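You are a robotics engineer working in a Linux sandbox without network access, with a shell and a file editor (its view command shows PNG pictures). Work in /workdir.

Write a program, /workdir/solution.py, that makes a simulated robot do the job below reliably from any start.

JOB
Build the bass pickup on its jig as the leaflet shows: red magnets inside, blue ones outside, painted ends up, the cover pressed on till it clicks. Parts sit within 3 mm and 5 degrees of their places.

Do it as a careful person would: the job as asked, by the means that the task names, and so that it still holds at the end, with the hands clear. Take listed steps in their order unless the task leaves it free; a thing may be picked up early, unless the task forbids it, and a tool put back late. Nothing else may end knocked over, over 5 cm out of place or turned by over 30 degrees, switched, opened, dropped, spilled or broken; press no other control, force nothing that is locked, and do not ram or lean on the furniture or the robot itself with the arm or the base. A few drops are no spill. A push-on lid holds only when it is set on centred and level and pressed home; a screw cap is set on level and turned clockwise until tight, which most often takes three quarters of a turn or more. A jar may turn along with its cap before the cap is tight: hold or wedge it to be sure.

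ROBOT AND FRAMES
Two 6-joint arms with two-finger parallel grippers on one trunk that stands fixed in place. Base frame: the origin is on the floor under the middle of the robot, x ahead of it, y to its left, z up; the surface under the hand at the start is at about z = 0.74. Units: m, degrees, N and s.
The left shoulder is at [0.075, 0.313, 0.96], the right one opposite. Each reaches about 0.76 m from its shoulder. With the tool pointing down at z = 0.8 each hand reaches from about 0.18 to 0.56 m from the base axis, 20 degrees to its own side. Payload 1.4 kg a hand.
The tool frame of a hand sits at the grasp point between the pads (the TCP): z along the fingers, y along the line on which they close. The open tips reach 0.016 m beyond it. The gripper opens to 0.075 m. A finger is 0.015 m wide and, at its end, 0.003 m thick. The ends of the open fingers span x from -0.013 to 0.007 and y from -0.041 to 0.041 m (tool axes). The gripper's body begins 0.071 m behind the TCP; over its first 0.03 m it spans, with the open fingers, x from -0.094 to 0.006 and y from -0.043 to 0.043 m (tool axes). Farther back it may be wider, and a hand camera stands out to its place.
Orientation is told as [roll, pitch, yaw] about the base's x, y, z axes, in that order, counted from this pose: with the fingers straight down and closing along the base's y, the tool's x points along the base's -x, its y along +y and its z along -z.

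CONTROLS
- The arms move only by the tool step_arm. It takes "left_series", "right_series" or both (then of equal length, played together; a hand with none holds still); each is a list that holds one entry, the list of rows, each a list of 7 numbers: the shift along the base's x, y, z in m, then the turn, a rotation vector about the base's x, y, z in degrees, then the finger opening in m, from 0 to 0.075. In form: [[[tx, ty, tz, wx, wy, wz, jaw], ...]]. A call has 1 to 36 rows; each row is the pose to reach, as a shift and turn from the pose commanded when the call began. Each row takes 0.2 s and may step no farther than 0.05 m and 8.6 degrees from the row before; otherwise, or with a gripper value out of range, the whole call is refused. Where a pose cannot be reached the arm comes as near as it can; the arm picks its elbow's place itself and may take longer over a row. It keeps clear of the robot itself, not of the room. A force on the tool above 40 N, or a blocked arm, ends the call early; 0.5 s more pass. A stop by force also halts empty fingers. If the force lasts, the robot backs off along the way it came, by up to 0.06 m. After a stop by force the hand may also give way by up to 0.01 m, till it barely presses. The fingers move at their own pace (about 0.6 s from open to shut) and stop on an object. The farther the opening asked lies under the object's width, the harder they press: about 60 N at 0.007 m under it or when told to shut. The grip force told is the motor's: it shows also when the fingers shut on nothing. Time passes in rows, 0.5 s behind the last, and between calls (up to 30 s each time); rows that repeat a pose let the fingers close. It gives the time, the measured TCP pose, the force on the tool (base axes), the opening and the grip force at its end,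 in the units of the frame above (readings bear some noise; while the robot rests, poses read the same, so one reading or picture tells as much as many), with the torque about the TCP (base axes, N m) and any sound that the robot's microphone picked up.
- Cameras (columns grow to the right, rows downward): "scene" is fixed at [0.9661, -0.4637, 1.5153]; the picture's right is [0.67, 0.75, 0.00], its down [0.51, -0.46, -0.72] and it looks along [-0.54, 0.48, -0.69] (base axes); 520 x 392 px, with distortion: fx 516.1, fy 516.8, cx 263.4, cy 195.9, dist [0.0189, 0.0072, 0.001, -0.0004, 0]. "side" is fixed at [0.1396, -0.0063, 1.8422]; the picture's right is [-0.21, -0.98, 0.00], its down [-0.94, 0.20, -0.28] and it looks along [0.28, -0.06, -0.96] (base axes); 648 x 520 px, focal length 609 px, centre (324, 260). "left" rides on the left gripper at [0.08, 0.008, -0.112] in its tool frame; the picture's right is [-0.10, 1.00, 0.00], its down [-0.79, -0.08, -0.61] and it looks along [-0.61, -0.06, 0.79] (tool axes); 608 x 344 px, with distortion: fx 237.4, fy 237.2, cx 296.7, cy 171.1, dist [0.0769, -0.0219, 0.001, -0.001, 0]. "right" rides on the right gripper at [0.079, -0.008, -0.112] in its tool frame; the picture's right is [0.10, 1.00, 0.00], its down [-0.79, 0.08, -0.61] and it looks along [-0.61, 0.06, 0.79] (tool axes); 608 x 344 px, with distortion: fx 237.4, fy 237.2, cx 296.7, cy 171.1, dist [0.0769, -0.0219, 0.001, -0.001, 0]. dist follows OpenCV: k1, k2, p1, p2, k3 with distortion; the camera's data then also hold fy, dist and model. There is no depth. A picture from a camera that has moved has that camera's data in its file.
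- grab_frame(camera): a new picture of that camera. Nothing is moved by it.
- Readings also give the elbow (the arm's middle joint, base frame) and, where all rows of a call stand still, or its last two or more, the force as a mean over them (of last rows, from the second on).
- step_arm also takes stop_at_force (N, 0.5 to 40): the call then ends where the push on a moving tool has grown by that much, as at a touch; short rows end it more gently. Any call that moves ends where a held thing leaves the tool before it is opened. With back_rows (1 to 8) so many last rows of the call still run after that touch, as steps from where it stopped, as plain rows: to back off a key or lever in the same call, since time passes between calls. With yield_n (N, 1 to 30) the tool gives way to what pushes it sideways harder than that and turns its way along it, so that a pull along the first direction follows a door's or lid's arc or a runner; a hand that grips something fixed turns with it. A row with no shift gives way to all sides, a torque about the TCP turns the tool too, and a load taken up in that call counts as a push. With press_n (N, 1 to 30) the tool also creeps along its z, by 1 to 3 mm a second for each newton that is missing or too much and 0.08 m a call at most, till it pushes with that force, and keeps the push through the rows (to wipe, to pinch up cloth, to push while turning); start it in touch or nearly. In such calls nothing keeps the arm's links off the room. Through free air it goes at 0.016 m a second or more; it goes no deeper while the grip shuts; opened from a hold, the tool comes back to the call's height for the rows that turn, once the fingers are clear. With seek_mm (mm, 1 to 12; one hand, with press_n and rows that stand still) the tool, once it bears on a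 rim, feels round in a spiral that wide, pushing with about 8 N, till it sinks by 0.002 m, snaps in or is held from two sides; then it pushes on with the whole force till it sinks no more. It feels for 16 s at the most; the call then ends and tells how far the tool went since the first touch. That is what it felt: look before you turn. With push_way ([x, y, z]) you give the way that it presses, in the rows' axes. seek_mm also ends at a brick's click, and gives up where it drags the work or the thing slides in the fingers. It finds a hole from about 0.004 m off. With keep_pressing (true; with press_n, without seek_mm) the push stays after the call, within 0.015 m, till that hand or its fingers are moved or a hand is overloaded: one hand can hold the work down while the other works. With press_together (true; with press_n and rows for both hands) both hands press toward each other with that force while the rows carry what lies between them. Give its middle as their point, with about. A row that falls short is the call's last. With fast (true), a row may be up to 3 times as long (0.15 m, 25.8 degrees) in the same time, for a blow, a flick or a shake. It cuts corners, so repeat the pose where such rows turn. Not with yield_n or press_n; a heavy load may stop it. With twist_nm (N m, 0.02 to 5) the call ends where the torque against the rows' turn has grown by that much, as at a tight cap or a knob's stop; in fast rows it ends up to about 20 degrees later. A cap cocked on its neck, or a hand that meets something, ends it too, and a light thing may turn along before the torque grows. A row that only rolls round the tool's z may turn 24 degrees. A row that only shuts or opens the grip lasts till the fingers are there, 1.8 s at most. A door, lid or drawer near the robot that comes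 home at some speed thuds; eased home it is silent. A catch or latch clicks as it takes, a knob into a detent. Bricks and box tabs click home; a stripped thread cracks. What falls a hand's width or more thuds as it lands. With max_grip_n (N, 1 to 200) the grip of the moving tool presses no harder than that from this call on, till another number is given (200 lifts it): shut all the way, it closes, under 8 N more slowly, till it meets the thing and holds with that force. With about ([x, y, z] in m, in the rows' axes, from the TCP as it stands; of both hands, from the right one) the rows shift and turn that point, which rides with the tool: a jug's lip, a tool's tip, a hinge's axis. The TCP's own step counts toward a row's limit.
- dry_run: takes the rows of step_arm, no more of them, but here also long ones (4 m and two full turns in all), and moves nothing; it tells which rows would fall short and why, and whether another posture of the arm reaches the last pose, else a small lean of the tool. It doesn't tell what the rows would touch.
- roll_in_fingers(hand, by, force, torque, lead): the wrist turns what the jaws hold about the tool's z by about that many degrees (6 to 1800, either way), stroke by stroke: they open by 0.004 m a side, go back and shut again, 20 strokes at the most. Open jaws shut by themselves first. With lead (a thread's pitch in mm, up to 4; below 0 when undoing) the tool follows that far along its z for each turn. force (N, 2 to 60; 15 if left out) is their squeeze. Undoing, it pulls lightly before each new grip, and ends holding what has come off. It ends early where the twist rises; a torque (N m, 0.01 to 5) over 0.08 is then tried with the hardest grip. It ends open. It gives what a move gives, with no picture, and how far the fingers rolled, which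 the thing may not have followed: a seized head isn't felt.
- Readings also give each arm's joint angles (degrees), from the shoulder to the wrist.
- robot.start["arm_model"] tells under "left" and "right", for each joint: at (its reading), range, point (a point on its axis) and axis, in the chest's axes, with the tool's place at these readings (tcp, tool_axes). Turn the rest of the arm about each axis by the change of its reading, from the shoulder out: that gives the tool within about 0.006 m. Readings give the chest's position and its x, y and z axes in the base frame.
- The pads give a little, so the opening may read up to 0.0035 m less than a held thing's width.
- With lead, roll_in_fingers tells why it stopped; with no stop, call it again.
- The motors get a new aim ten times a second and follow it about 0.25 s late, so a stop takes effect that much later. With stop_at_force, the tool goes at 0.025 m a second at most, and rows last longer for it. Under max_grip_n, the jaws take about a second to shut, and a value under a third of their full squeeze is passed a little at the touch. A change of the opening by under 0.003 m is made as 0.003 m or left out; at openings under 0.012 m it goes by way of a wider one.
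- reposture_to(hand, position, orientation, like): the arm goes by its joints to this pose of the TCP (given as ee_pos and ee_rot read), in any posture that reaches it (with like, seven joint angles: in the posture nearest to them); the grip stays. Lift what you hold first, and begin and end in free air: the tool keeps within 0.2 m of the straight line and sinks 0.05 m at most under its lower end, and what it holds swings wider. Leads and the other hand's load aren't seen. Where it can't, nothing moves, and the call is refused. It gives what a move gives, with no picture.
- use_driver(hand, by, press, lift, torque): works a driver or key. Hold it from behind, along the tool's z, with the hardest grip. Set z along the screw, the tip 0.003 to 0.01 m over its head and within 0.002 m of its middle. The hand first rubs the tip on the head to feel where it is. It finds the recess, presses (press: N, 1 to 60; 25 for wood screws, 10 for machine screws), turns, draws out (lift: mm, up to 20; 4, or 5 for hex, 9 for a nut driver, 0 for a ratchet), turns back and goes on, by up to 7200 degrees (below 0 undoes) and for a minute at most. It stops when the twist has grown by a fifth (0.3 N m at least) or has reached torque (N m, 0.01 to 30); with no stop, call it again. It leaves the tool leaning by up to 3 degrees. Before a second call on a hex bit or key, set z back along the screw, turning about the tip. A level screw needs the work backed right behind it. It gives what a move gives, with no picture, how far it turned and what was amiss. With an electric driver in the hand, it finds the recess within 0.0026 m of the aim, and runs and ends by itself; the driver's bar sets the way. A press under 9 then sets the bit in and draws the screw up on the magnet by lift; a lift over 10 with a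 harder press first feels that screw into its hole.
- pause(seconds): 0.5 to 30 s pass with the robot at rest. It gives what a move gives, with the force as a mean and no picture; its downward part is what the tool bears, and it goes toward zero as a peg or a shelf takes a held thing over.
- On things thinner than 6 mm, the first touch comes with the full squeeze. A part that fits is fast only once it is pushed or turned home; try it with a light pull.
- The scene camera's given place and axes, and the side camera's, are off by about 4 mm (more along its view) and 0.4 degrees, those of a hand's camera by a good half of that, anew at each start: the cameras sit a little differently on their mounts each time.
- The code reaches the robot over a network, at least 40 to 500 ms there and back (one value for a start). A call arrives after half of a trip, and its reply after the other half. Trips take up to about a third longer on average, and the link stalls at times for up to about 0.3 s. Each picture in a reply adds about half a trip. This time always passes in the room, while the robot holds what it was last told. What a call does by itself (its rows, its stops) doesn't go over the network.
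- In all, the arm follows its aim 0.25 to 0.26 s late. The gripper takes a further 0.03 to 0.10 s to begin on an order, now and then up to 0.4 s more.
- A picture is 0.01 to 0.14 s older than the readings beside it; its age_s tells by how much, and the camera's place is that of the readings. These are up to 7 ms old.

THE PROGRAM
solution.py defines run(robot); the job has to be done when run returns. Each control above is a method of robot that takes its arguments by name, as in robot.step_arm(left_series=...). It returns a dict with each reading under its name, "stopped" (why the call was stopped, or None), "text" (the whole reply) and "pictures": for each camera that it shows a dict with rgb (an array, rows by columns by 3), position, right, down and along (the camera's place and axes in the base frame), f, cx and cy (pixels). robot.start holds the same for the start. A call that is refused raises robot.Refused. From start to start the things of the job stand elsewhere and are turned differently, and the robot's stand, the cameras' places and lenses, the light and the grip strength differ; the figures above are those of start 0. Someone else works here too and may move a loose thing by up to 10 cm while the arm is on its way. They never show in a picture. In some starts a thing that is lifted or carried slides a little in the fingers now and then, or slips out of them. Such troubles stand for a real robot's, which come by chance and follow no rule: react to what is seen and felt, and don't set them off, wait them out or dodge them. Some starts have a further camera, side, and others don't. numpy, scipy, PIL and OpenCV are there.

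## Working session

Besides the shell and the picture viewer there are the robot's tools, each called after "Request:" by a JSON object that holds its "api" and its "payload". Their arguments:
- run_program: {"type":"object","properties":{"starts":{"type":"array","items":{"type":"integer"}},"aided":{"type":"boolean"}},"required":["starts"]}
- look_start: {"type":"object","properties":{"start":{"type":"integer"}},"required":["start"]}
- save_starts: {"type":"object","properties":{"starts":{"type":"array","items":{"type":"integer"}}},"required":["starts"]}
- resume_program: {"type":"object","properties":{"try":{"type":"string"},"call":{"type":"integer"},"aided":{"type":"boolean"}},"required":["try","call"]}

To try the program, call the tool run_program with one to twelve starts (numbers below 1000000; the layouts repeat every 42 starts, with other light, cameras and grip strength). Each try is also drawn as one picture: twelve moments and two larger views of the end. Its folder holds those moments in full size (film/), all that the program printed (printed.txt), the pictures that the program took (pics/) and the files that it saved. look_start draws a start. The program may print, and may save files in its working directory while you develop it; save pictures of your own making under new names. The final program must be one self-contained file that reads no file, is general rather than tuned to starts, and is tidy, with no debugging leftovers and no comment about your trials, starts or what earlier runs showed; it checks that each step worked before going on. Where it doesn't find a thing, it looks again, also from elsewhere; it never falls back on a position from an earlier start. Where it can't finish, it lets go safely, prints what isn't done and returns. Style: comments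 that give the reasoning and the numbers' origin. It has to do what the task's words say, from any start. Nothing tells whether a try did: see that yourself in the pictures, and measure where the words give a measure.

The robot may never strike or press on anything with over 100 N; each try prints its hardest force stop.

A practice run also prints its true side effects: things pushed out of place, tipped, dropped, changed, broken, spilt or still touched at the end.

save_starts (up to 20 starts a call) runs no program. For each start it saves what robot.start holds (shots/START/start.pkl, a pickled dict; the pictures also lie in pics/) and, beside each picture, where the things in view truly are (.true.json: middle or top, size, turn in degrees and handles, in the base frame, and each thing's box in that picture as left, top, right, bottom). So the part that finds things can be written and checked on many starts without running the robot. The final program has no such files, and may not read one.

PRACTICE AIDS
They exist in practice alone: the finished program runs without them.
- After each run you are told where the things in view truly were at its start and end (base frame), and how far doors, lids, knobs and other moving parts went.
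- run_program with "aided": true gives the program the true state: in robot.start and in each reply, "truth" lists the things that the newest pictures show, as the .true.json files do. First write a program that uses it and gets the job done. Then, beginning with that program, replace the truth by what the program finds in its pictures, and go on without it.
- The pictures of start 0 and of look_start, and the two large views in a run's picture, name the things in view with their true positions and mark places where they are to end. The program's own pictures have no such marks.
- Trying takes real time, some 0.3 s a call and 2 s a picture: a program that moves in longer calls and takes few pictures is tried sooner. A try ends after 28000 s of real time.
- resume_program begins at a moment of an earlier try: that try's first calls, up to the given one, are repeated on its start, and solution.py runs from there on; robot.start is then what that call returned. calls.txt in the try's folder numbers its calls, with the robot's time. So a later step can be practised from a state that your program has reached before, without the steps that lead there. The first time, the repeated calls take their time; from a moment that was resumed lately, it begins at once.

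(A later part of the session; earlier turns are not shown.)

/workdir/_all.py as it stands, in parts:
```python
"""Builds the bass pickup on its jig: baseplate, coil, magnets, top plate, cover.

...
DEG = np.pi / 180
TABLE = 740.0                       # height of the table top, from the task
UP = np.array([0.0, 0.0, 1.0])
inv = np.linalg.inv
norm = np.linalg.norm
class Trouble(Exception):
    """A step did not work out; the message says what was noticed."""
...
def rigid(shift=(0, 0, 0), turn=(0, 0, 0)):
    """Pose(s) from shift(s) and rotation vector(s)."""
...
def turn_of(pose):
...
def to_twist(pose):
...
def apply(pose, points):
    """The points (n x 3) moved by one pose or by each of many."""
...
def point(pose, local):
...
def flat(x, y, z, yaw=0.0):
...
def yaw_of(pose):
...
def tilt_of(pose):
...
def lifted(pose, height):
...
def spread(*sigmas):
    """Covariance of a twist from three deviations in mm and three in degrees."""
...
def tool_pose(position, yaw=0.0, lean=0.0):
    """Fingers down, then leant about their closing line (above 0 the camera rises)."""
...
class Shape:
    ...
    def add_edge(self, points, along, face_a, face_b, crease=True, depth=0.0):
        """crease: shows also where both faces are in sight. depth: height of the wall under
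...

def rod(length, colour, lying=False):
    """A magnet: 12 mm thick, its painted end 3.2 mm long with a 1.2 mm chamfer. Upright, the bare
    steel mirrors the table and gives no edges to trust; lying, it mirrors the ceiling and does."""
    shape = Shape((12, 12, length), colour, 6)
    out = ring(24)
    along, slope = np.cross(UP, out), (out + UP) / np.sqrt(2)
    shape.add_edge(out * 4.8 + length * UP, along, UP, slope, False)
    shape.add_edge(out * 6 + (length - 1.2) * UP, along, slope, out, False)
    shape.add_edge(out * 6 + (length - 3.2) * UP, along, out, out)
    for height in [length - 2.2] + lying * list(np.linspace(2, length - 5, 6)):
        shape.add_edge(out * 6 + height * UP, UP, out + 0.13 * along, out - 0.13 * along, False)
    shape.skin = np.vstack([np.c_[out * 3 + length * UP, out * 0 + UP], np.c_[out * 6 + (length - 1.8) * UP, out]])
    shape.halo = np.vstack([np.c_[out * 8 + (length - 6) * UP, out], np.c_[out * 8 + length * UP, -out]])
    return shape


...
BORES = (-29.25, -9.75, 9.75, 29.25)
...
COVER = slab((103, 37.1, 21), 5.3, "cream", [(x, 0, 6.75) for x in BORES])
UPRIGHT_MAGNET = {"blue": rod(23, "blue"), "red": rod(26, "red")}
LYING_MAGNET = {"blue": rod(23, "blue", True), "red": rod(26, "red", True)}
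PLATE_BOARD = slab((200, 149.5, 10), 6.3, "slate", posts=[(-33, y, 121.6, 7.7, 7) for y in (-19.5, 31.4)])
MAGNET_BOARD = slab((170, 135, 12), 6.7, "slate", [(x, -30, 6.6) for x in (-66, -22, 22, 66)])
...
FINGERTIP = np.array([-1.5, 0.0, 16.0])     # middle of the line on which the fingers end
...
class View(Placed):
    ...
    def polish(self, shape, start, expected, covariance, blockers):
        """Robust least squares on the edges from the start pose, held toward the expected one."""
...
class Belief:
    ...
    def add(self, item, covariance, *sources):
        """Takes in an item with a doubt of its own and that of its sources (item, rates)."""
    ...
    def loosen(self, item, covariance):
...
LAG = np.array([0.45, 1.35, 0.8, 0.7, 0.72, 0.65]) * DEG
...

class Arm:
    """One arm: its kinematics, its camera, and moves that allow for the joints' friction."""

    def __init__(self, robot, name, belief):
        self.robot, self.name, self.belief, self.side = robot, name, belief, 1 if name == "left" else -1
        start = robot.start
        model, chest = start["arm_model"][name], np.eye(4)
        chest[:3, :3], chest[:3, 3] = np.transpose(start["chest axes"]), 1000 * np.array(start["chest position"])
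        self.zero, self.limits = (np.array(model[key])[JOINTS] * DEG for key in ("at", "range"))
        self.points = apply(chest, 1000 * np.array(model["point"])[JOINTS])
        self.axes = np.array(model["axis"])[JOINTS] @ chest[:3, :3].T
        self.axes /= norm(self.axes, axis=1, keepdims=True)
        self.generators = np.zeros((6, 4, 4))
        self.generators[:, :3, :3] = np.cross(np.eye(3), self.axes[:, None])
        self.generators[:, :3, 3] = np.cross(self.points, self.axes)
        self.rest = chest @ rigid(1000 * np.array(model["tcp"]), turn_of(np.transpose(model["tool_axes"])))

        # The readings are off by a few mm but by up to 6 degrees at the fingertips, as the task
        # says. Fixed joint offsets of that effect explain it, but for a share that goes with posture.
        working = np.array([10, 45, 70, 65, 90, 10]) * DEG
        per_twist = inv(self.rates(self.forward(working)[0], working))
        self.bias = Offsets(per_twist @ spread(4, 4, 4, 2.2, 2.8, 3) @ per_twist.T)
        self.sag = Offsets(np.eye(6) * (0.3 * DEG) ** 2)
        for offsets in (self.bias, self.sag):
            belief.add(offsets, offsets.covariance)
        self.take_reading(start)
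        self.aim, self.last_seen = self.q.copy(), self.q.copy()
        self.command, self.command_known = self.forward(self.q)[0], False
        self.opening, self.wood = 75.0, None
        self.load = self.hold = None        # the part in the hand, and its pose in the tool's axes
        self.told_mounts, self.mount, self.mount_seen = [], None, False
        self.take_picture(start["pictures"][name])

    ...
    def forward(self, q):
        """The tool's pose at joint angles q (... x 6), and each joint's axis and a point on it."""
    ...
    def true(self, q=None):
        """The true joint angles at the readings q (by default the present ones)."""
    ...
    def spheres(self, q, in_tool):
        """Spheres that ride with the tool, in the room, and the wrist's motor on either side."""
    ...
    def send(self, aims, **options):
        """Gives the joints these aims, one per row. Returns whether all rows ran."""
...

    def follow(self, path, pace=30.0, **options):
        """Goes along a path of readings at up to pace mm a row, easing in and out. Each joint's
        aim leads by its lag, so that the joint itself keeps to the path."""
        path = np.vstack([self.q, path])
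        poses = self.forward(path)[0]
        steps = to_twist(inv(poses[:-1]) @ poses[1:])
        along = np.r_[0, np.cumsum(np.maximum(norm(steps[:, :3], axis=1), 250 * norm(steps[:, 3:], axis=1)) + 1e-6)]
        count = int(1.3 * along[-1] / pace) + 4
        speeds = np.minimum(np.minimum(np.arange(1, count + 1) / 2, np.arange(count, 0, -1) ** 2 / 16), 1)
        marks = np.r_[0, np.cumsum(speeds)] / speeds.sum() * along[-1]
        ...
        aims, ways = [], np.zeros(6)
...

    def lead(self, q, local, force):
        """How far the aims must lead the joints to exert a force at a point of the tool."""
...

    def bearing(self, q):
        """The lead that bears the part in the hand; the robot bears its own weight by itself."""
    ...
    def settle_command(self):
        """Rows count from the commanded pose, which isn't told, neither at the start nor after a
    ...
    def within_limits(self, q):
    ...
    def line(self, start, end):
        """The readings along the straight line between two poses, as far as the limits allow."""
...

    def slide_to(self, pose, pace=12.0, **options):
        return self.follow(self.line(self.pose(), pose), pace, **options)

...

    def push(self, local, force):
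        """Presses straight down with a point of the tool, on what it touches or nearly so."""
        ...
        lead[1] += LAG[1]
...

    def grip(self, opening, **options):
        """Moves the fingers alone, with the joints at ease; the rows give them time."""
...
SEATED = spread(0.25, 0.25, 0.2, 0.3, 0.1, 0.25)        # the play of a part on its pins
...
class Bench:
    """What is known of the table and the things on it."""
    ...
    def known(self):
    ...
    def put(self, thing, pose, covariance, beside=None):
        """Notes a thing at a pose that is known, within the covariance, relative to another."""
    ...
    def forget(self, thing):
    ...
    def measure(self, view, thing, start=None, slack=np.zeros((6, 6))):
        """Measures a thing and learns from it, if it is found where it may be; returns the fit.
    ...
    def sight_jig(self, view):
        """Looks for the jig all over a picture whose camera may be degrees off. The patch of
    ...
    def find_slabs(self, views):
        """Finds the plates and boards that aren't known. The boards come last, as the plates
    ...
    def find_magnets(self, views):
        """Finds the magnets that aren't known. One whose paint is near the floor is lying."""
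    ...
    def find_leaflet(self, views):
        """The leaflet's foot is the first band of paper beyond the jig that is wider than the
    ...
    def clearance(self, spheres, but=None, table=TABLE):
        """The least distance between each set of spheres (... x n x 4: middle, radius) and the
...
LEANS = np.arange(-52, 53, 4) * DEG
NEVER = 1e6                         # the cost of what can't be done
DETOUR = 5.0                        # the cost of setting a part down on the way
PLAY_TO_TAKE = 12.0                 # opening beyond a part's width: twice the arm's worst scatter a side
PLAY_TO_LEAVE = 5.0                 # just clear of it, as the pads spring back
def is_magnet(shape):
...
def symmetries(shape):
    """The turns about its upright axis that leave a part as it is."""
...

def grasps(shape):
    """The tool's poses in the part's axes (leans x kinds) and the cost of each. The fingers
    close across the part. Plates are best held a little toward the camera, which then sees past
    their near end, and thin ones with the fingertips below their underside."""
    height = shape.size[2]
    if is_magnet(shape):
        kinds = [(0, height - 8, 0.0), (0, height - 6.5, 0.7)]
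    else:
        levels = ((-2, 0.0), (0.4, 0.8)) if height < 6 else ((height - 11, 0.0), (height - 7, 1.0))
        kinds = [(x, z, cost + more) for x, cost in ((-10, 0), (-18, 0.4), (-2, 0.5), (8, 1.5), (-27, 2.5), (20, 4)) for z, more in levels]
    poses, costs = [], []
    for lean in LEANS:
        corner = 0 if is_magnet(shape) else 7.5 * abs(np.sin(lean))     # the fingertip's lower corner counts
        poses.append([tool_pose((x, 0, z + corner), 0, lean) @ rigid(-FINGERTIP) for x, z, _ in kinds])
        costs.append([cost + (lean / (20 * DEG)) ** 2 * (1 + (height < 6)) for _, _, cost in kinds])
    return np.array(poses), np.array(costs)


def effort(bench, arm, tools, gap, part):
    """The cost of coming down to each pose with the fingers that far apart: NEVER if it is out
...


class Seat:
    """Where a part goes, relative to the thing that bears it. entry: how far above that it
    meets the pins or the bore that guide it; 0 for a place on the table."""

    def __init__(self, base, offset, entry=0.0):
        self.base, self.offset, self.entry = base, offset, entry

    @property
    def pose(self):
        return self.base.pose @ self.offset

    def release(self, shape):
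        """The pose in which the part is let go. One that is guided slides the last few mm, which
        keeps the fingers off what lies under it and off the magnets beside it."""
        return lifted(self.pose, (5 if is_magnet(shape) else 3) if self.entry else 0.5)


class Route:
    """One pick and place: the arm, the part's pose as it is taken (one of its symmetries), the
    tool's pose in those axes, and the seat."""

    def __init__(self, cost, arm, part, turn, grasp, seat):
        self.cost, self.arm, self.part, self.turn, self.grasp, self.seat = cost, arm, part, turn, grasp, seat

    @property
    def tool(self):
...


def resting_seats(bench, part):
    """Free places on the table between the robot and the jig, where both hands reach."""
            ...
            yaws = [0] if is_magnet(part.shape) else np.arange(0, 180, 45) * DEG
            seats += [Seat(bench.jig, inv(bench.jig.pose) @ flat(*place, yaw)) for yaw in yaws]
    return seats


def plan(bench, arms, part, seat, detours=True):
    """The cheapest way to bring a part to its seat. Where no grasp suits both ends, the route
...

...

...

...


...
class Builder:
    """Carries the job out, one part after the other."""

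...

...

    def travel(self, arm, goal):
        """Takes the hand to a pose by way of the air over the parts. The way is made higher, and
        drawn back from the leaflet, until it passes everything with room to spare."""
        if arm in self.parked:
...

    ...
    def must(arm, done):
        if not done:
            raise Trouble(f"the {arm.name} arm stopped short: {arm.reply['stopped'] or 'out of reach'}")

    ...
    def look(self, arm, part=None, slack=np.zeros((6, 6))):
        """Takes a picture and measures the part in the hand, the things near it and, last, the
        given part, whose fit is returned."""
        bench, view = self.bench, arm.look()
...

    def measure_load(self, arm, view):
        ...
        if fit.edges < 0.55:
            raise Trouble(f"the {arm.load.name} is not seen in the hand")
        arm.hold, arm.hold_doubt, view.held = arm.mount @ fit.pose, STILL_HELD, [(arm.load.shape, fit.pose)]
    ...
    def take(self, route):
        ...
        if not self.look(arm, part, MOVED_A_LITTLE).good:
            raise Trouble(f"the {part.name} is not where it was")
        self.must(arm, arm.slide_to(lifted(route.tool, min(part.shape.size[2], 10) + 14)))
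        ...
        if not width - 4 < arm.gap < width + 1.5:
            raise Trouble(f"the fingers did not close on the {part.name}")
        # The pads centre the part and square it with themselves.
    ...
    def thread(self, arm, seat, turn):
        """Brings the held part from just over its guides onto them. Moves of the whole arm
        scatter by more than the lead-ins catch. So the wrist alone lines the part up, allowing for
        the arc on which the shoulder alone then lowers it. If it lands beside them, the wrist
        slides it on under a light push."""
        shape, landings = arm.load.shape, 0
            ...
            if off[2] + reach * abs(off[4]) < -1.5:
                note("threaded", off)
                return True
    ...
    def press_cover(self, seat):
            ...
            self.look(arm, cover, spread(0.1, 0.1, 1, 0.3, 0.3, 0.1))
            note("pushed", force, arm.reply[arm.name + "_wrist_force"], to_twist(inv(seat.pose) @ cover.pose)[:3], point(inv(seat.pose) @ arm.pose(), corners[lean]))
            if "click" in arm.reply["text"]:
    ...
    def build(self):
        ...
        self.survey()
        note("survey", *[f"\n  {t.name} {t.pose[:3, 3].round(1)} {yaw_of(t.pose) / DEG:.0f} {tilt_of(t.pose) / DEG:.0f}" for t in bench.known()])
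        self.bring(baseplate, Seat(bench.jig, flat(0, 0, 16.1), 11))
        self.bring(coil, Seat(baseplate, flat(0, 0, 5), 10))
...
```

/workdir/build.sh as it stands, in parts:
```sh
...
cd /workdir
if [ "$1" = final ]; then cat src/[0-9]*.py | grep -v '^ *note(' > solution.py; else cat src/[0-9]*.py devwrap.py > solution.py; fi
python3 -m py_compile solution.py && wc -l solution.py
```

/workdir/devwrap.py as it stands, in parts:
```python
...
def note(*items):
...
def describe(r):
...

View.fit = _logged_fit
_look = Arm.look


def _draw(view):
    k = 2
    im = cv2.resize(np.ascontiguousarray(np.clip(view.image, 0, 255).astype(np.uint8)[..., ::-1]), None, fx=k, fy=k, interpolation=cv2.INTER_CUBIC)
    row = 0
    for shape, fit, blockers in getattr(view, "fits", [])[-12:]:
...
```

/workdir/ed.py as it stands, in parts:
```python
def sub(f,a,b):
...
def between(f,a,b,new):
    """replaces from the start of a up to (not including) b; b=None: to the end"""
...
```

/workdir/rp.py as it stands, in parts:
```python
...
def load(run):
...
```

View /workdir/v/m.png

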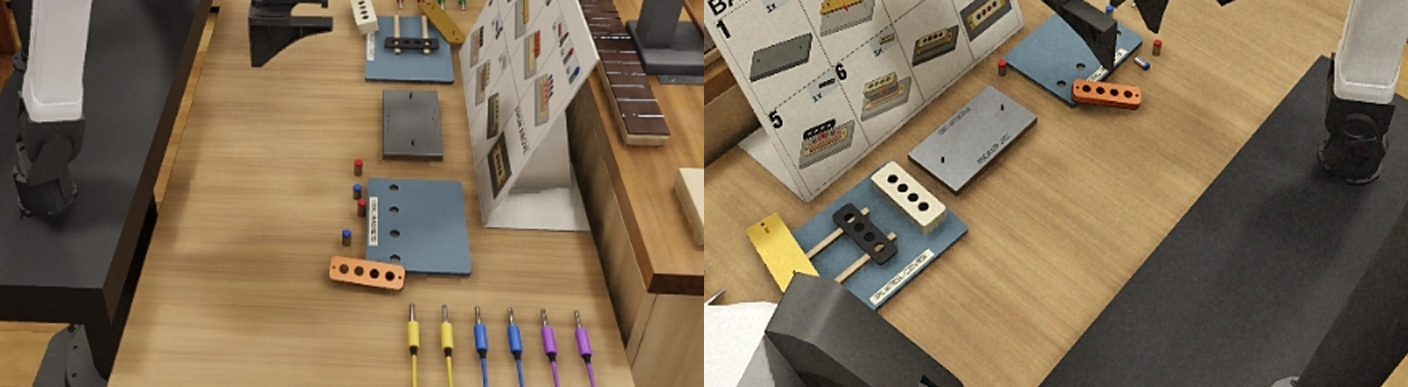

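```bash
cd /workdir && python3 - <<'E'
from ed import *
# ---- base: a held magnet also shows its foot
sub('1','''def rod(length, colour, lying=False):
    """A magnet: 12 mm thick, its painted end 3.2 mm long with a 1.2 mm chamfer. Upright, the bare
    steel mirrors the table and gives no edges to trust; lying, it mirrors the ceiling and does."""''',
'''def rod(length, colour, lying=False, held=False):
    """A magnet: 12 mm thick, its painted end 3.2 mm long with a 1.2 mm chamfer. Upright, the bare
    steel mirrors the table and gives no edges to trust; lying, it mirrors the ceiling and does.
    Held in the air, its foot stands out from what is behind it."""''')
sub('1','''    shape.skin = np.vstack([np.c_[out * 3''','''    if held:
        shape.add_edge(out * 5.8, along, -UP, out, False)
    shape.skin = np.vstack([np.c_[out * 3''')
sub('1','''PLATE_BOARD = ''','''HELD_MAGNET = {"blue": rod(23, "blue", held=True), "red": rod(26, "red", held=True)}
PLATE_BOARD = ''')

# ---- arm: friction that is learnt
sub('3','''class Arm:
''','''class Friction:
    """How far each joint trails its aim, backward and forward. It differs by a third between arms
    and postures, so it is learnt from how far the joints fall short in free air."""

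    def __init__(self):
        self.lags = np.array([LAG, LAG])

    def lead(self, ways):
        return ways * self.lags[(ways > 0) * 1, range(6)]

    def learn(self, ways, missing):
        self.lags[(ways > 0) * 1, range(6)] += 0.4 * ways * missing
        self.lags = np.clip(self.lags, 0.5 * LAG, 1.9 * LAG)


class Arm:
''')
sub('3','''        self.opening, self.wood = 75.0, None
''','''        self.sliding, self.starting = Friction(), Friction()    # at the end of long moves, and in twitches
        self.opening, self.wood = 75.0, None
''')
between('3','    def follow(self','    def lead(self, q','''    def follow(self, path, pace=30.0, free=True):
        """Goes along a path of readings at up to pace mm a row, easing in and out. Each joint's
        aim leads by its lag, so that the joint itself keeps to the path. free: it ends in the air."""
        path = np.vstack([self.q, path])
        poses = self.forward(path)[0]
        steps = to_twist(inv(poses[:-1]) @ poses[1:])
        along = np.r_[0, np.cumsum(np.maximum(norm(steps[:, :3], axis=1), 250 * norm(steps[:, 3:], axis=1)) + 1e-6)]
        count = int(1.3 * along[-1] / pace) + 4
        speeds = np.minimum(np.minimum(np.arange(1, count + 1) / 2, np.arange(count, 0, -1) ** 2 / 16), 1)
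        marks = np.r_[0, np.cumsum(speeds)] / speeds.sum() * along[-1]
        rows = np.transpose([np.interp(marks, along, joint) for joint in path.T])
        aims, ways, runs = [], np.zeros(6), np.zeros(6)
        for row, step in zip(rows[1:], np.diff(rows, axis=0)):
            ways = np.where(np.abs(step) > 0.01 * DEG, np.sign(step), ways)
            runs = np.where(runs * ways > 0, runs, 0) + step
            aims.append(self.within_limits(row + self.bearing(row) + self.sliding.lead(ways)))
        done = self.send(aims + aims[-1:])
        if done and free:
            self.sliding.learn(ways * (np.abs(runs) > 0.8 * DEG), rows[-1] - self.q)
        return done

''')
between('3','    def slide_to(self','    def push(self','''    def slide_to(self, pose, pace=12.0, free=True):
        return self.follow(self.line(self.pose(), pose), pace, free)

    def twitch(self, change, free=True):
        """Turns some joints by a little. The others are aimed at where they are, so they stick."""
        goal, ways = self.q + change, np.sign(change)
        done = self.send([self.within_limits(goal + self.bearing(goal) + self.starting.lead(ways))] * 3)
        if done and free:
            self.starting.learn(ways, goal - self.q)
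        return done

''')

# ---- plan
between('5','def grasps(shape)','def effort(','''def grasps(shape):
    """The tool's poses in the part's axes (leans x kinds) and the cost of each. The fingers
    close across the part. A magnet's axis should run through the pads, well up from their ends.
    Plates are best held a little toward the camera, which then sees past their near end, and thin
    ones with the fingertips below their underside."""
    height = shape.size[2]
    if is_magnet(shape):        # height on the axis, the depth behind the fingertips that meets it, cost
        kinds = [(height - 6, 4.5, 0.0), (height - 4, 4.5, 0.7), (height - 7, 2, 1.5), (height - 7, 0, 3.0)]
        poses = [[tool_pose((0, 0, z), 0, lean) @ rigid(depth * UP - FINGERTIP) for z, depth, _ in kinds] for lean in LEANS]
    else:                       # place along the plate, height of the fingertips' lower corner, cost
        levels = ((-2, 0.0), (0.4, 0.8)) if height < 6 else ((height - 11, 0.0), (height - 7, 1.0))
        kinds = [(x, z, cost + more) for x, cost in ((-10, 0), (-18, 0.4), (-2, 0.5), (8, 1.5), (-27, 2.5), (20, 4)) for z, more in levels]
        poses = [[tool_pose((x, 0, z + 7.5 * abs(np.sin(lean))), 0, lean) @ rigid(-FINGERTIP) for x, z, _ in kinds] for lean in LEANS]
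    return np.array(poses), np.array(kinds)[:, 2] + (LEANS[:, None] / (20 * DEG)) ** 2 * (1 + (height < 6))


''')
between('5','class Seat:','class Route:','''class Seat:
    """Where a part of a colour goes, relative to the thing that bears it. entry: how far above
    that it meets the pins or the bore that guide it; 0 for a place on the table."""

    def __init__(self, colour, base, offset, entry=0.0):
        self.colour, self.base, self.offset, self.entry = colour, base, offset, entry

    @property
    def pose(self):
        return self.base.pose @ self.offset

    @property
    def drop(self):
        """How high over its seat the part is let go. One that is guided slides the last few mm,
        which keeps the fingers off what lies under it and off the magnets beside it."""
        return (5.5 if self.colour in UPRIGHT_MAGNET else 3) if self.entry else 0.5

    def offset_of(self, pose, shape):
        """How far a part in that pose is beside and above the seat, and how far it is turned."""
        offs = to_twist(inv(self.pose @ symmetries(shape)) @ pose)
        off = offs[np.abs(offs[:, 5]).argmin()]
        return norm(off[:2]), off[2], norm(off[3:5] if is_magnet(shape) else off[3:])


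''')
sub('5','Seat(bench.jig, inv(bench.jig.pose)','Seat(part.shape.colour, bench.jig, inv(bench.jig.pose)')
between('5','def plan(bench',None,'''def plan(bench, arms, parts, seats, chance):
    """The cheapest way to bring one of the parts to a seat of its colour. Where no grasp suits
    both ends, the route ends on the table, from where the part can be taken anew or by the other
    hand. chance(shape) gives random costs, so that a route that failed isn't simply repeated."""
    def costs(arm, part, pose, play):       # symmetries x leans x kinds
        tools = (pose @ symmetries(part.shape))[:, None, None] @ grasps(part.shape)[0]
        return effort(bench, arm, tools, part.shape.size[1] + play, part)

    def best(arm, part, total, seat):
        turn, lean, kind = np.unravel_index(total.argmin(), total.shape)
        return Route(total.min(), arm, part, symmetries(part.shape)[turn], grasps(part.shape)[0][lean, kind], seat)

    takes, puts, routes = {}, {}, []
    for part in parts:
        for arm in arms:
            take = costs(arm, part, part.pose, PLAY_TO_TAKE) + grasps(part.shape)[1]
            takes[arm, part] = take + chance(take.shape)
            for seat in seats:
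                if seat.colour == part.shape.colour:
                    if (arm, seat) not in puts:
                        puts[arm, seat] = costs(arm, part, lifted(seat.pose, seat.drop), PLAY_TO_LEAVE).min(0)
                    routes.append(best(arm, part, takes[arm, part] + puts[arm, seat], seat))
    if min(route.cost for route in routes) > 2 * DETOUR:
        part = min(takes, key=lambda pair: takes[pair].min())[1]
        for rest in resting_seats(bench, part):
            there = {arm: costs(arm, part, rest.pose, PLAY_TO_TAKE).min(0) for arm in arms}
            onward = min((there[arm] + grasps(part.shape)[1] + put).min() for (arm, seat), put in puts.items() if seat.colour == rest.colour)
            # Setting down goes with any grasp of a lean if it goes with the highest.
            routes += [best(arm, part, takes[arm, part] + there[arm].min(1, keepdims=True) + onward + DETOUR, rest) for arm in arms]
    return min(routes, key=lambda route: route.cost)
''')
E
cat > src/6_job.py <<'E'


# ---------------------------------------------------------------- the job

MOVED_A_LITTLE = spread(6, 6, 1, 2, 2, 6)
JUST_GRIPPED = spread(1.2, 1.2, 1.2, 0.7, 2.5, 0.5)     # the pads leave a plate free to turn about y only
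MAGNET_GRIPPED = spread(0.5, 0.3, 0.5, 0.4, 0.6, 0.01)  # pictures tell little of its depth and tilt
SLIPPED = spread(5, 1, 5, 1, 8, 1)
JUST_LEFT = spread(1.2, 1.2, 3, 2.5, 2.5, 1.5)
MAGNET_LEFT = spread(0.5, 0.5, 3, 1, 1, 0.01)
GRIP = 45.0                         # N
TROUBLES = 16                       # so many setbacks are put up with

# Places from which the table is looked over, in rounds: back from the jig, across to the hand's
# own side, height, and yaw toward the other side.
LOOKOUTS = ([(110, 90, 890, 0), (110, 220, 890, 0), (110, 330, 890, 0)],
            [(200, 360, 880, 0), (200, 190, 880, 0), (200, 30, 880, 0)],
            [(70, 10, 860, 30), (60, 160, 860, 40), (50, 290, 860, 40), (70, 420, 870, 40)])


class Builder:
    """Carries the job out, one part after the other."""

    def __init__(self, robot):
        self.bench = bench = Bench()
        self.arms = [Arm(robot, name, bench.belief) for name in ("left", "right")]
        self.parked = set(self.arms)
        self.random, self.setbacks = np.random.default_rng(0), 0        # setbacks at the present step
        self.seated = {}            # seat: the part that has been seen to sit in it
        baseplate, coil = bench.plates[:2]
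        # The leaflet's steps. The baseplate rests on a pad 1.1 mm over the jig. Guides: the jig's
        # pins, the baseplate's pins, the coil's bores, the red magnets, the top plate's rim.
        self.steps = {
            "baseplate": [Seat("brass", bench.jig, flat(0, 0, 16.1), 11)],
            "coil": [Seat("copper", baseplate, flat(0, 0, 5), 10)],
            "magnets": [Seat(colour, coil, flat(x, 0, 0), 14) for x, colour in zip(BORES, ("blue", "red", "red", "blue"))],
            "top plate": [Seat("black", coil, flat(0, 0, 14), 12)],
            "cover": [Seat("cream", baseplate, flat(0, 0, 5), 18)],
        }

    # -- getting about

    def travel(self, arm, goal):
        """Takes the hand to a pose by way of the air over the parts. The way is made higher, and
        drawn back from the leaflet, until it passes everything with room to spare."""
        if arm in self.parked:
            for other in self.arms:
                self.park(other)
            self.parked.discard(arm)
        arm.settle_command()
        start, body, ways = arm.pose(), arm.body(), []
        for back, height in ((0, 0), (0, 790), (0, 815), (0, 850), (50, 850), (110, 880), (170, 910)):
            out, over = (rigid((-back, 0, max(0, height - (apply(pose, body[:, :3])[:, 2] - body[:, 3]).min()))) @ pose
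                         for pose in (start, goal))
            up, down = arm.line(start, out), arm.line(over, goal)
            path = np.vstack([arm.q, up, np.linspace(up[-1], down[0], 40), down])
            spare = self.bench.clearance(arm.spheres(path, body))
            # Far from its ends the way needs more room, as the arm trails its aim at speed.
            to_ends = np.min([norm((arm.pose(path) - pose)[:, :3, 3], axis=1) for pose in (start, goal)], 0)
            wanted = np.minimum(min(spare[0], spare[-1], 8) - 1 + to_ends / 6, 22)
            ways.append(((spare - wanted).min(), path[1:]))
            if ways[-1][0] >= 0:
                break
        self.must(arm, arm.follow(max(ways, key=lambda way: way[0])[1]))

    def park(self, arm):
        if arm not in self.parked:
            self.travel(arm, tool_pose((260, 400 * arm.side, 940)))
            self.parked.add(arm)

    @staticmethod
    def must(arm, done):
        if arm.load and arm.gap < arm.load.shape.size[1] - 5:
            raise Trouble(f"the {arm.load.name} slipped out of the fingers")
        if not done:
            raise Trouble(f"the {arm.name} arm stopped short: {arm.reply['stopped'] or 'out of reach'}")

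    # -- looking

    def survey(self):
        """Looks over the table with both hands and finds all loose parts anew, from more places
        as long as something is missing."""
        bench, views = self.bench, []
        for part in bench.plates + bench.magnets:
            if part not in self.seated.values():
                bench.forget(part)
        try:
            for lookouts in LOOKOUTS:
                for arm in sorted(self.arms, key=self.parked.__contains__):
                    for back, across, height, yaw in lookouts:
                        x, y = (520, 0) if bench.jig.pose is None else bench.jig.pose[:2, 3]
                        self.travel(arm, tool_pose((x - back, y + arm.side * across, height), -arm.side * yaw * DEG))
                        views.append(arm.look())
                        bench.sight_jig(views[-1])
                if bench.jig.pose is not None:
                    bench.find_slabs(views)
                    if bench.leaflet is None:
                        bench.find_leaflet(views)
                    bench.find_magnets(views)
                    note("survey", *[f"\n  {t.name} {t.pose[:3, 3].round(1)} {yaw_of(t.pose) / DEG:.0f} {tilt_of(t.pose) / DEG:.0f}" for t in bench.known()])
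                    if all(part.pose is not None for part in bench.plates + bench.magnets):
                        return
        finally:
            for view in views:
                bench.belief.drop(view)

    def look(self, arm, part=None, slack=np.zeros((6, 6))):
        """Takes a picture and measures the part in the hand, the things near it and, last, the
        given part, whose fit is returned."""
        bench, view = self.bench, arm.look()
        try:
            if arm.load:
                self.measure_load(arm, view)
            for thing in bench.known():
                if thing is not part and norm((thing.pose - arm.pose())[:2, 3]) < thing.shape.size[0] / 2 + 70:
                    bench.measure(view, thing)
            if part:
                fit = bench.measure(view, part)
                return fit if fit.good or not slack.any() else bench.measure(view, part, slack=slack)
        finally:
            bench.belief.drop(view)

    @staticmethod
    def measure_load(arm, view):
        """The part is taken to lie as it was gripped, unless it fits much better as if it had
        slid. The fingers often shade it, so its colour doesn't count here."""
        shape = arm.load.shape
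        expected, doubt = inv(arm.mount) @ arm.gripped, MAGNET_GRIPPED if is_magnet(shape) else JUST_GRIPPED
        fit = view.polish(shape, inv(arm.mount) @ arm.hold, expected, doubt, ())
        if fit.edges < 0.8:
            fit = max(fit, view.fit(shape, expected, doubt), key=lambda fit: fit.edges)
        if fit.edges < 0.7:
            slid = view.fit(shape, expected, SLIPPED)
            if slid.edges > fit.edges + 0.25:
                fit, arm.gripped = slid, arm.mount @ slid.pose
                note("slid", to_twist(inv(expected) @ slid.pose))
        if fit.edges < 0.5 and not is_magnet(shape):
            raise Trouble(f"the {arm.load.name} is not seen in the hand")
        note_fit(view, shape, fit)
        arm.hold, view.held = arm.mount @ fit.pose, [(shape, fit.pose)]

    # -- taking a part

    def take(self, route):
        bench, arm, part = self.bench, route.arm, route.part
        width = part.shape.size[1]
        arm.opening = width + PLAY_TO_TAKE
        self.travel(arm, lifted(route.tool, 60))
        if not self.look(arm, part, MOVED_A_LITTLE).good:
            raise Trouble(f"the {part.name} is not where it was")
        self.straddle(arm, route)
        hold = inv(arm.pose()) @ part.pose @ route.turn
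        self.must(arm, arm.grip(0, max_grip_n=GRIP))
        note("gap", arm.gap)
        if not width - 4 < arm.gap < width + 1.5:
            raise Trouble(f"the fingers did not close on the {part.name}")
        # The pads centre the part and square it with themselves.
        hold[:3, :3] = rigid(turn=np.cross(hold[:3, 1], (0, 1, 0)))[:3, :3] @ hold[:3, :3]
        hold[1, 3] = 0
        arm.load, arm.hold, arm.gripped = part, hold, hold
        part.shape = HELD_MAGNET.get(part.shape.colour, part.shape)
        bench.forget(part)
        self.must(arm, arm.slide_to(lifted(arm.pose(), 30)))
        self.look(arm)
        note("hold", to_twist(inv(hold) @ arm.hold))

    def straddle(self, arm, route):
        """Brings the open fingers down on either side of the part. What they miss in height is
        allowed for in a new descent; what they miss sideways the wrist makes up."""
        part, deeper = route.part, 0.0
        low, high = (-2.5, 0.6) if part.shape.size[2] < 6 else (-2, 1.6)
        along = 1.5 if is_magnet(part.shape) else 4
        error, level = np.zeros(3), False
        for attempt in range(8):
            if level:
                rates, change = arm.rates(rigid(point(arm.pose(), FINGERTIP)), arm.true()), np.zeros(6)
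                change[3:5] = np.linalg.solve(rates[:2, 3:5], -error[:2])
                self.must(arm, arm.twitch(change * (np.abs(change) > 0.2 * DEG), free=False))
            else:
                self.must(arm, arm.slide_to(lifted(route.tool, min(part.shape.size[2], 10) + 10)))
                if not self.look(arm, part, MOVED_A_LITTLE).good:
                    raise Trouble(f"the {part.name} is not where it was")
                self.must(arm, arm.slide_to(lifted(route.tool, (low + high) / 2 - deeper), free=low > -2.5))
            self.look(arm, part)
            error = point(arm.pose(), FINGERTIP) - point(route.tool, FINGERTIP)
            across = error @ route.tool[:3, 1]
            level = low - 0.2 * attempt < error[2] < high + 0.1 * attempt
            note("take", part.name, error, across)
            if level and abs(across) < 2.5 and norm((error - across * route.tool[:3, 1])[:2]) < along + 0.15 * attempt:
                return
            deeper += 0.5 * np.clip(error[2] - (low + high) / 2, -4, 4) * (not level)
        raise Trouble(f"the fingers do not get down beside the {part.name}")

    # -- setting it down

    def way_down(self, arm, seat):
        """The least cost of bringing the held part to a seat, the part's turn there, and how high
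        it is let go: higher than planned if it lies deeper in the hand than planned."""
        shape = arm.load.shape
        drops = seat.drop + np.arange(4 if seat.entry else 2)
        tools = np.array([lifted(seat.pose, drop) @ symmetries(shape) @ inv(arm.hold) for drop in drops])
        costs = effort(self.bench, arm, tools, shape.size[1] + PLAY_TO_LEAVE, None) + 1.5 * (drops[:, None] - seat.drop)
        drop, turn = np.unravel_index(costs.argmin(), costs.shape)
        return costs.min(), symmetries(shape)[turn], drops[drop]

    def deliver(self, arm, seat):
        bench, part = self.bench, arm.load
        cost, turn, drop = self.way_down(arm, seat)
        note("deliver", cost, drop)
        if cost >= NEVER:
            raise Trouble(f"the {part.name} lies so in the hand that it can't be put in")

        def tool(height):
            return lifted(seat.pose, height) @ turn @ inv(arm.hold)

        self.travel(arm, tool(seat.entry + 28))
        self.look(arm)
        for _ in range(5):
            if seat.entry:
                self.must(arm, arm.slide_to(tool(seat.entry + 4)))
            if not seat.entry or self.thread(arm, seat, turn):
                self.must(arm, arm.slide_to(tool(drop - 1.5), pace=4, free=False))
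                self.look(arm)
                beside, above, _ = seat.offset_of(arm.pose() @ arm.hold, part.shape)
                note("down", beside, above)
                if above < (seat.entry - 4 if seat.entry else 2):
                    break
            self.must(arm, arm.slide_to(tool(seat.entry + 18)))
            self.look(arm)
        else:
            raise Trouble(f"the {part.name} does not go down")
        pose = arm.pose() @ arm.hold
        pose = seat.pose @ turn if seat.entry else flat(*pose[:2, 3], TABLE, yaw_of(pose))
        self.let_go(arm)
        bench.put(part, pose, MAGNET_LEFT if is_magnet(part.shape) else JUST_LEFT, seat.base)
        if not self.look(arm, part, MOVED_A_LITTLE * (not seat.entry)).good:
            raise Trouble(f"the {part.name} is not where it was left")
        note("left", part.name, *seat.offset_of(part.pose, part.shape))

    def let_go(self, arm):
        """Opens just clear of what is between the fingers, rises, and then opens wide."""
        if arm.load:
            arm.load.shape = UPRIGHT_MAGNET.get(arm.load.shape.colour, arm.load.shape)
        arm.load = None
        self.must(arm, arm.grip(max(arm.opening, arm.gap + PLAY_TO_LEAVE + 1)))
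        self.must(arm, arm.slide_to(lifted(arm.pose(), 30)))
        self.must(arm, arm.grip(75))

    def thread(self, arm, seat, turn):
        """Brings the held part from just over its guides onto them. Moves of the whole arm
        scatter by more than the lead-ins catch. So the wrist alone lines the part up, allowing for
        the arc on which the shoulder alone then lowers it. If it lands beside them, the wrist
        slides it on under a light push."""
        shape, landings = arm.load.shape, 0
        reach = 0 if is_magnet(shape) else shape.size[0] / 2 - 6
        moving = [1, 3, 4, 5][:3 + (reach > 0)]
        steered = [0, 1, 2, 5][:len(moving)]
        for step in range(14):
            self.look(arm)
            off = to_twist(inv(lifted(seat.pose, seat.entry) @ turn) @ arm.pose() @ arm.hold)
            if off[2] + reach * abs(off[4]) < -2 and norm(off[:2]) < 1.5:
                note("threaded", off)
                return True
            if landings == 4:
                break
            rates, change = arm.rates(arm.pose() @ arm.hold, arm.true()), np.zeros(6)
            wanted = -off - np.r_[0, 0, 0.5, 0, 0, 0]
            wanted[2] = min(wanted[2], 0)
            change[moving] = np.linalg.solve(rates[np.ix_(steered, moving)], wanted[steered])
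            wrist = change * [0, 0, 0, 1, 1, 1]
            miss = rates @ wrist
            miss = np.hypot(miss[0], abs(miss[1]) + reach * abs(miss[5]))
            wrist[np.abs(wrist) * np.maximum(norm(rates[:2], axis=0), reach * abs(rates[5])) < 0.25] = 0
            lower = np.eye(6)[1] * (change[1] - 4 / rates[2, 1])
            note("thread", off, "miss", miss, change / DEG)
            if off[2] - reach * abs(off[4]) < 0.3:
                landings += 1
                self.must(arm, arm.twitch(wrist + lower, free=False))
            elif miss < 0.5 + 0.08 * step:
                self.must(arm, arm.twitch(lower, free=False))
            else:
                self.must(arm, arm.twitch(wrist))
        return False

    def press(self, part, seat):
        """Presses on the middle of a part that is on its guides, with both fingertips and in
        steps of rising force, till it clicks."""
        bench, (_, width, height) = self.bench, part.shape.size
        corners = FINGERTIP + np.outer(-7.5 * np.sign(LEANS), (1, 0, 0))        # the one that touches first
        tools = np.array([tool_pose((0, 0, height), 0, lean) @ rigid(-corner) for lean, corner in zip(LEANS, corners)])
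        tools, gap = symmetries(part.shape)[:, None] @ tools, max(width - 13, 0)
        costs = np.array([effort(bench, arm, lifted(part.pose @ tools, 1), gap, part) + ((LEANS - 4 * DEG) / (15 * DEG)) ** 2 for arm in self.arms])
        which, turn, lean = np.unravel_index(costs.argmin(), costs.shape)
        arm, tool = self.arms[which], tools[turn, lean]
        note("press", arm.name, LEANS[lean] / DEG, costs.min())
        arm.opening = gap
        self.travel(arm, lifted(part.pose @ tool, 25))
        self.look(arm, part)
        self.must(arm, arm.slide_to(lifted(part.pose @ tool, -1), free=False))
        for force in range(4, 38 if part.shape is COVER else 10, 4):
            arm.push(corners[lean], force)
            clicked = "click" in arm.reply["text"]
            self.look(arm, part, spread(0.1, 0.1, 1, 0.3, 0.3, 0.1))
            note("pushed", force, arm.reply[arm.name + "_wrist_force"], *seat.offset_of(part.pose, part.shape), point(inv(seat.pose) @ arm.pose(), corners[lean]))
            if clicked:
                break
        arm.push(corners[lean], 0)
        self.let_go(arm)
        bench.belief.loosen(part, JUST_LEFT)
        self.look(arm, part)
        note("pressed", *seat.offset_of(part.pose, part.shape))
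        return clicked

    # -- the whole job

    def open_seats(self):
        """The empty seats of the first step that isn't done."""
        for seats in self.steps.values():
            if any(seat not in self.seated for seat in seats):
                return [seat for seat in seats if seat not in self.seated]
        return []

    def advance(self, seats):
        """Does the next thing toward filling one of the seats."""
        bench = self.bench
        parts = [part for part in bench.plates + bench.magnets if part.pose is not None and part not in self.seated.values()
                 and any(seat.colour == part.shape.colour for seat in seats)]
        if not parts:
            raise Trouble(f"the {seats[0].colour} part is not found")
        for part, seat in ((part, seat) for part in parts for seat in seats if seat.colour == part.shape.colour):
            beside, above, turned = seat.offset_of(part.pose, part.shape)
            if beside < 2 and above < seat.entry - 3 and turned < 8 * DEG:
                if part.shape is COVER:
                    if not self.press(part, seat):
                        raise Trouble("the cover does not click")
                elif above > (4 if is_magnet(part.shape) else 1.8):
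                    self.press(part, seat)
                    if seat.offset_of(part.pose, part.shape)[1] > above - 1:
                        break
                    return
                self.seat(part, seat)
                return
        route = plan(bench, self.arms, parts, seats, lambda shape: self.random.random(shape) * 4 * self.setbacks)
        note("route", route.part.name, describe(route))
        if route.cost >= NEVER:
            raise Trouble(f"no hand gets at the {route.part.name}")
        self.take(route)
        self.deliver(route.arm, route.seat)

    def seat(self, part, seat):
        """Notes that a part sits in its seat, which then tells its pose best."""
        poses = seat.pose @ symmetries(part.shape)
        self.bench.put(part, poses[norm(turn_of(inv(poses) @ part.pose), axis=1).argmin()], SEATED, seat.base)
        self.seated[seat], self.setbacks = part, 0

    def free_hands(self):
        """After a setback: a part that is still held is set down on the table."""
        for arm in self.arms:
            if arm not in self.parked:
                arm.settle_command()
                if arm.load and arm.grip(0) and arm.gap > arm.load.shape.size[1] - 5:
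                    self.must(arm, arm.slide_to(lifted(arm.pose(), 35)))
                    self.deliver(arm, min(resting_seats(self.bench, arm.load), key=lambda seat: self.way_down(arm, seat)[0]))
                else:
                    self.let_go(arm)

    def build(self):
        troubles, sure = [], False
        while self.open_seats() and len(troubles) < TROUBLES:
            try:
                if not sure:
                    if troubles:
                        self.free_hands()
                    self.survey()
                    sure = True
                self.advance(self.open_seats())
            except Trouble as trouble:
                print("Setback:", trouble)
                note("TROUBLE", trouble)
                troubles.append(trouble)
                self.setbacks, sure = self.setbacks + 1, False
        for arm in self.arms:
            self.park(arm)


def run(robot):
    Builder(robot).build()
E
python3 - <<'E'
from ed import *
sub('6','TROUBLES = 16 ','TROUBLES = 5 ')
sub('devwrap.py','View.fit = _logged_fit\n','''View.fit = _logged_fit


def note_fit(view, shape, fit):
    view.__dict__.setdefault("fits", []).append((shape, fit, ()))


''')
sub('3','''        self.load = self.hold = None        # the part in the hand, and its pose in the tool's axes''','''        self.load = self.hold = self.gripped = None     # the part in the hand; its pose on the tool now and at first''')
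E
sed -i "s/grep -v '^ \*note('/grep -v -E '^ *note(_fit)?\\\\('/" build.sh; cat build.sh; ./build.sh
```

```text
#!/bin/bash
# build.sh [final]: concatenates the pieces into solution.py (with the logging wrapper unless final)
cd /workdir
if [ "$1" = final ]; then cat src/[0-9]*.py | grep -v -E '^ *note(_fit)?\(' > solution.py; else cat src/[0-9]*.py devwrap.py > solution.py; fi
python3 -m py_compile solution.py && wc -l solution.py
1684 solution.py
```

Request:
{"api": "run_program", "payload": {"starts": [0]}}

```text
start 0: the program ran to its end; ended at 686 s after 378 calls; force stops 0; side effects: none; picture: runs/019_start0/film.png
truly, at the start (base frame, m): brass baseplate middle [0.513, 0.285, 0.764], turned 5.0 degrees; copper coil middle [0.511, -0.306, 0.759], turned -106.0 degrees; short magnet middle [0.524, -0.116, 0.752], turned -8.0 degrees; tall magnet middle [0.49, -0.149, 0.758], turned -90.0 degrees; tall magnet middle [0.473, -0.11, 0.753], turned 113.0 degrees; short magnet middle [0.43, -0.296, 0.752], turned -108.0 degrees; top plate middle [0.519, 0.213, 0.759], turned 5.0 degrees; pickup cover middle [0.484, 0.14, 0.76], turned -23.0 degrees; yellow patch plug middle [0.51, -0.385, 0.747], turned -85.0 degrees; red patch lead middle [0.53, 0.509, 0.743]; red patch plug middle [0.51, 0.385, 0.747], turned -178.0 degrees; yellow patch lead middle [0.53, -0.509, 0.743]; yellow patch plug middle [0.55, -0.385, 0.747], turned 2.0 degrees; red patch plug middle [0.55, 0.385, 0.747], turned -178.0 degrees; blue patch plug middle [0.59, -0.385, 0.747], turned 2.0 degrees; green patch lead middle [0.61, 0.509, 0.743]
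truly, at the end (base frame, m): brass baseplate middle [0.52, 0.0, 0.763], turned -90.0 degrees; copper coil middle [0.519, 0.001, 0.768], turned -90.0 degrees; short magnet middle [0.519, -0.029, 0.773], turned 178.0 degrees; tall magnet middle [0.519, -0.01, 0.774], turned 103.0 degrees; tall magnet middle [0.519, 0.011, 0.774], turned 170.0 degrees; short magnet middle [0.326, -0.3, 0.746], turned 80.0 degrees; top plate middle [0.519, 0.213, 0.759], turned 5.0 degrees; pickup cover middle [0.484, 0.14, 0.76], turned -23.0 degrees; yellow patch plug middle [0.51, -0.385, 0.747], turned 2.0 degrees; red patch plug middle [0.51, 0.385, 0.747], turned -178.0 degrees; yellow patch plug middle [0.55, -0.385, 0.747], turned 2.0 degrees; red patch plug middle [0.55, 0.385, 0.747], turned -178.0 degrees; yellow patch lead middle [0.53, -0.509, 0.743]; red patch lead middle [0.53, 0.509, 0.743]; magnet board middle [0.519, -0.215, 0.746], turned -90.0 degrees; plate board middle [0.512, 0.215, 0.748], turned -85.0 degrees
truly, parts that move: middle fret slides from 0 (shut) to 2 (open) mm: 0 at the start, 0 to 0 on the way, 0 at the end
Setback: the coil does not go down
Setback: the red magnet is not where it was left
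Setback: the blue magnet lies so in the hand that it can't be put in
Setback: the blue magnet slipped out of the fingers
Setback: the blue magnet is not where it was
cpu 78 s, calls 378, t 686.1
```

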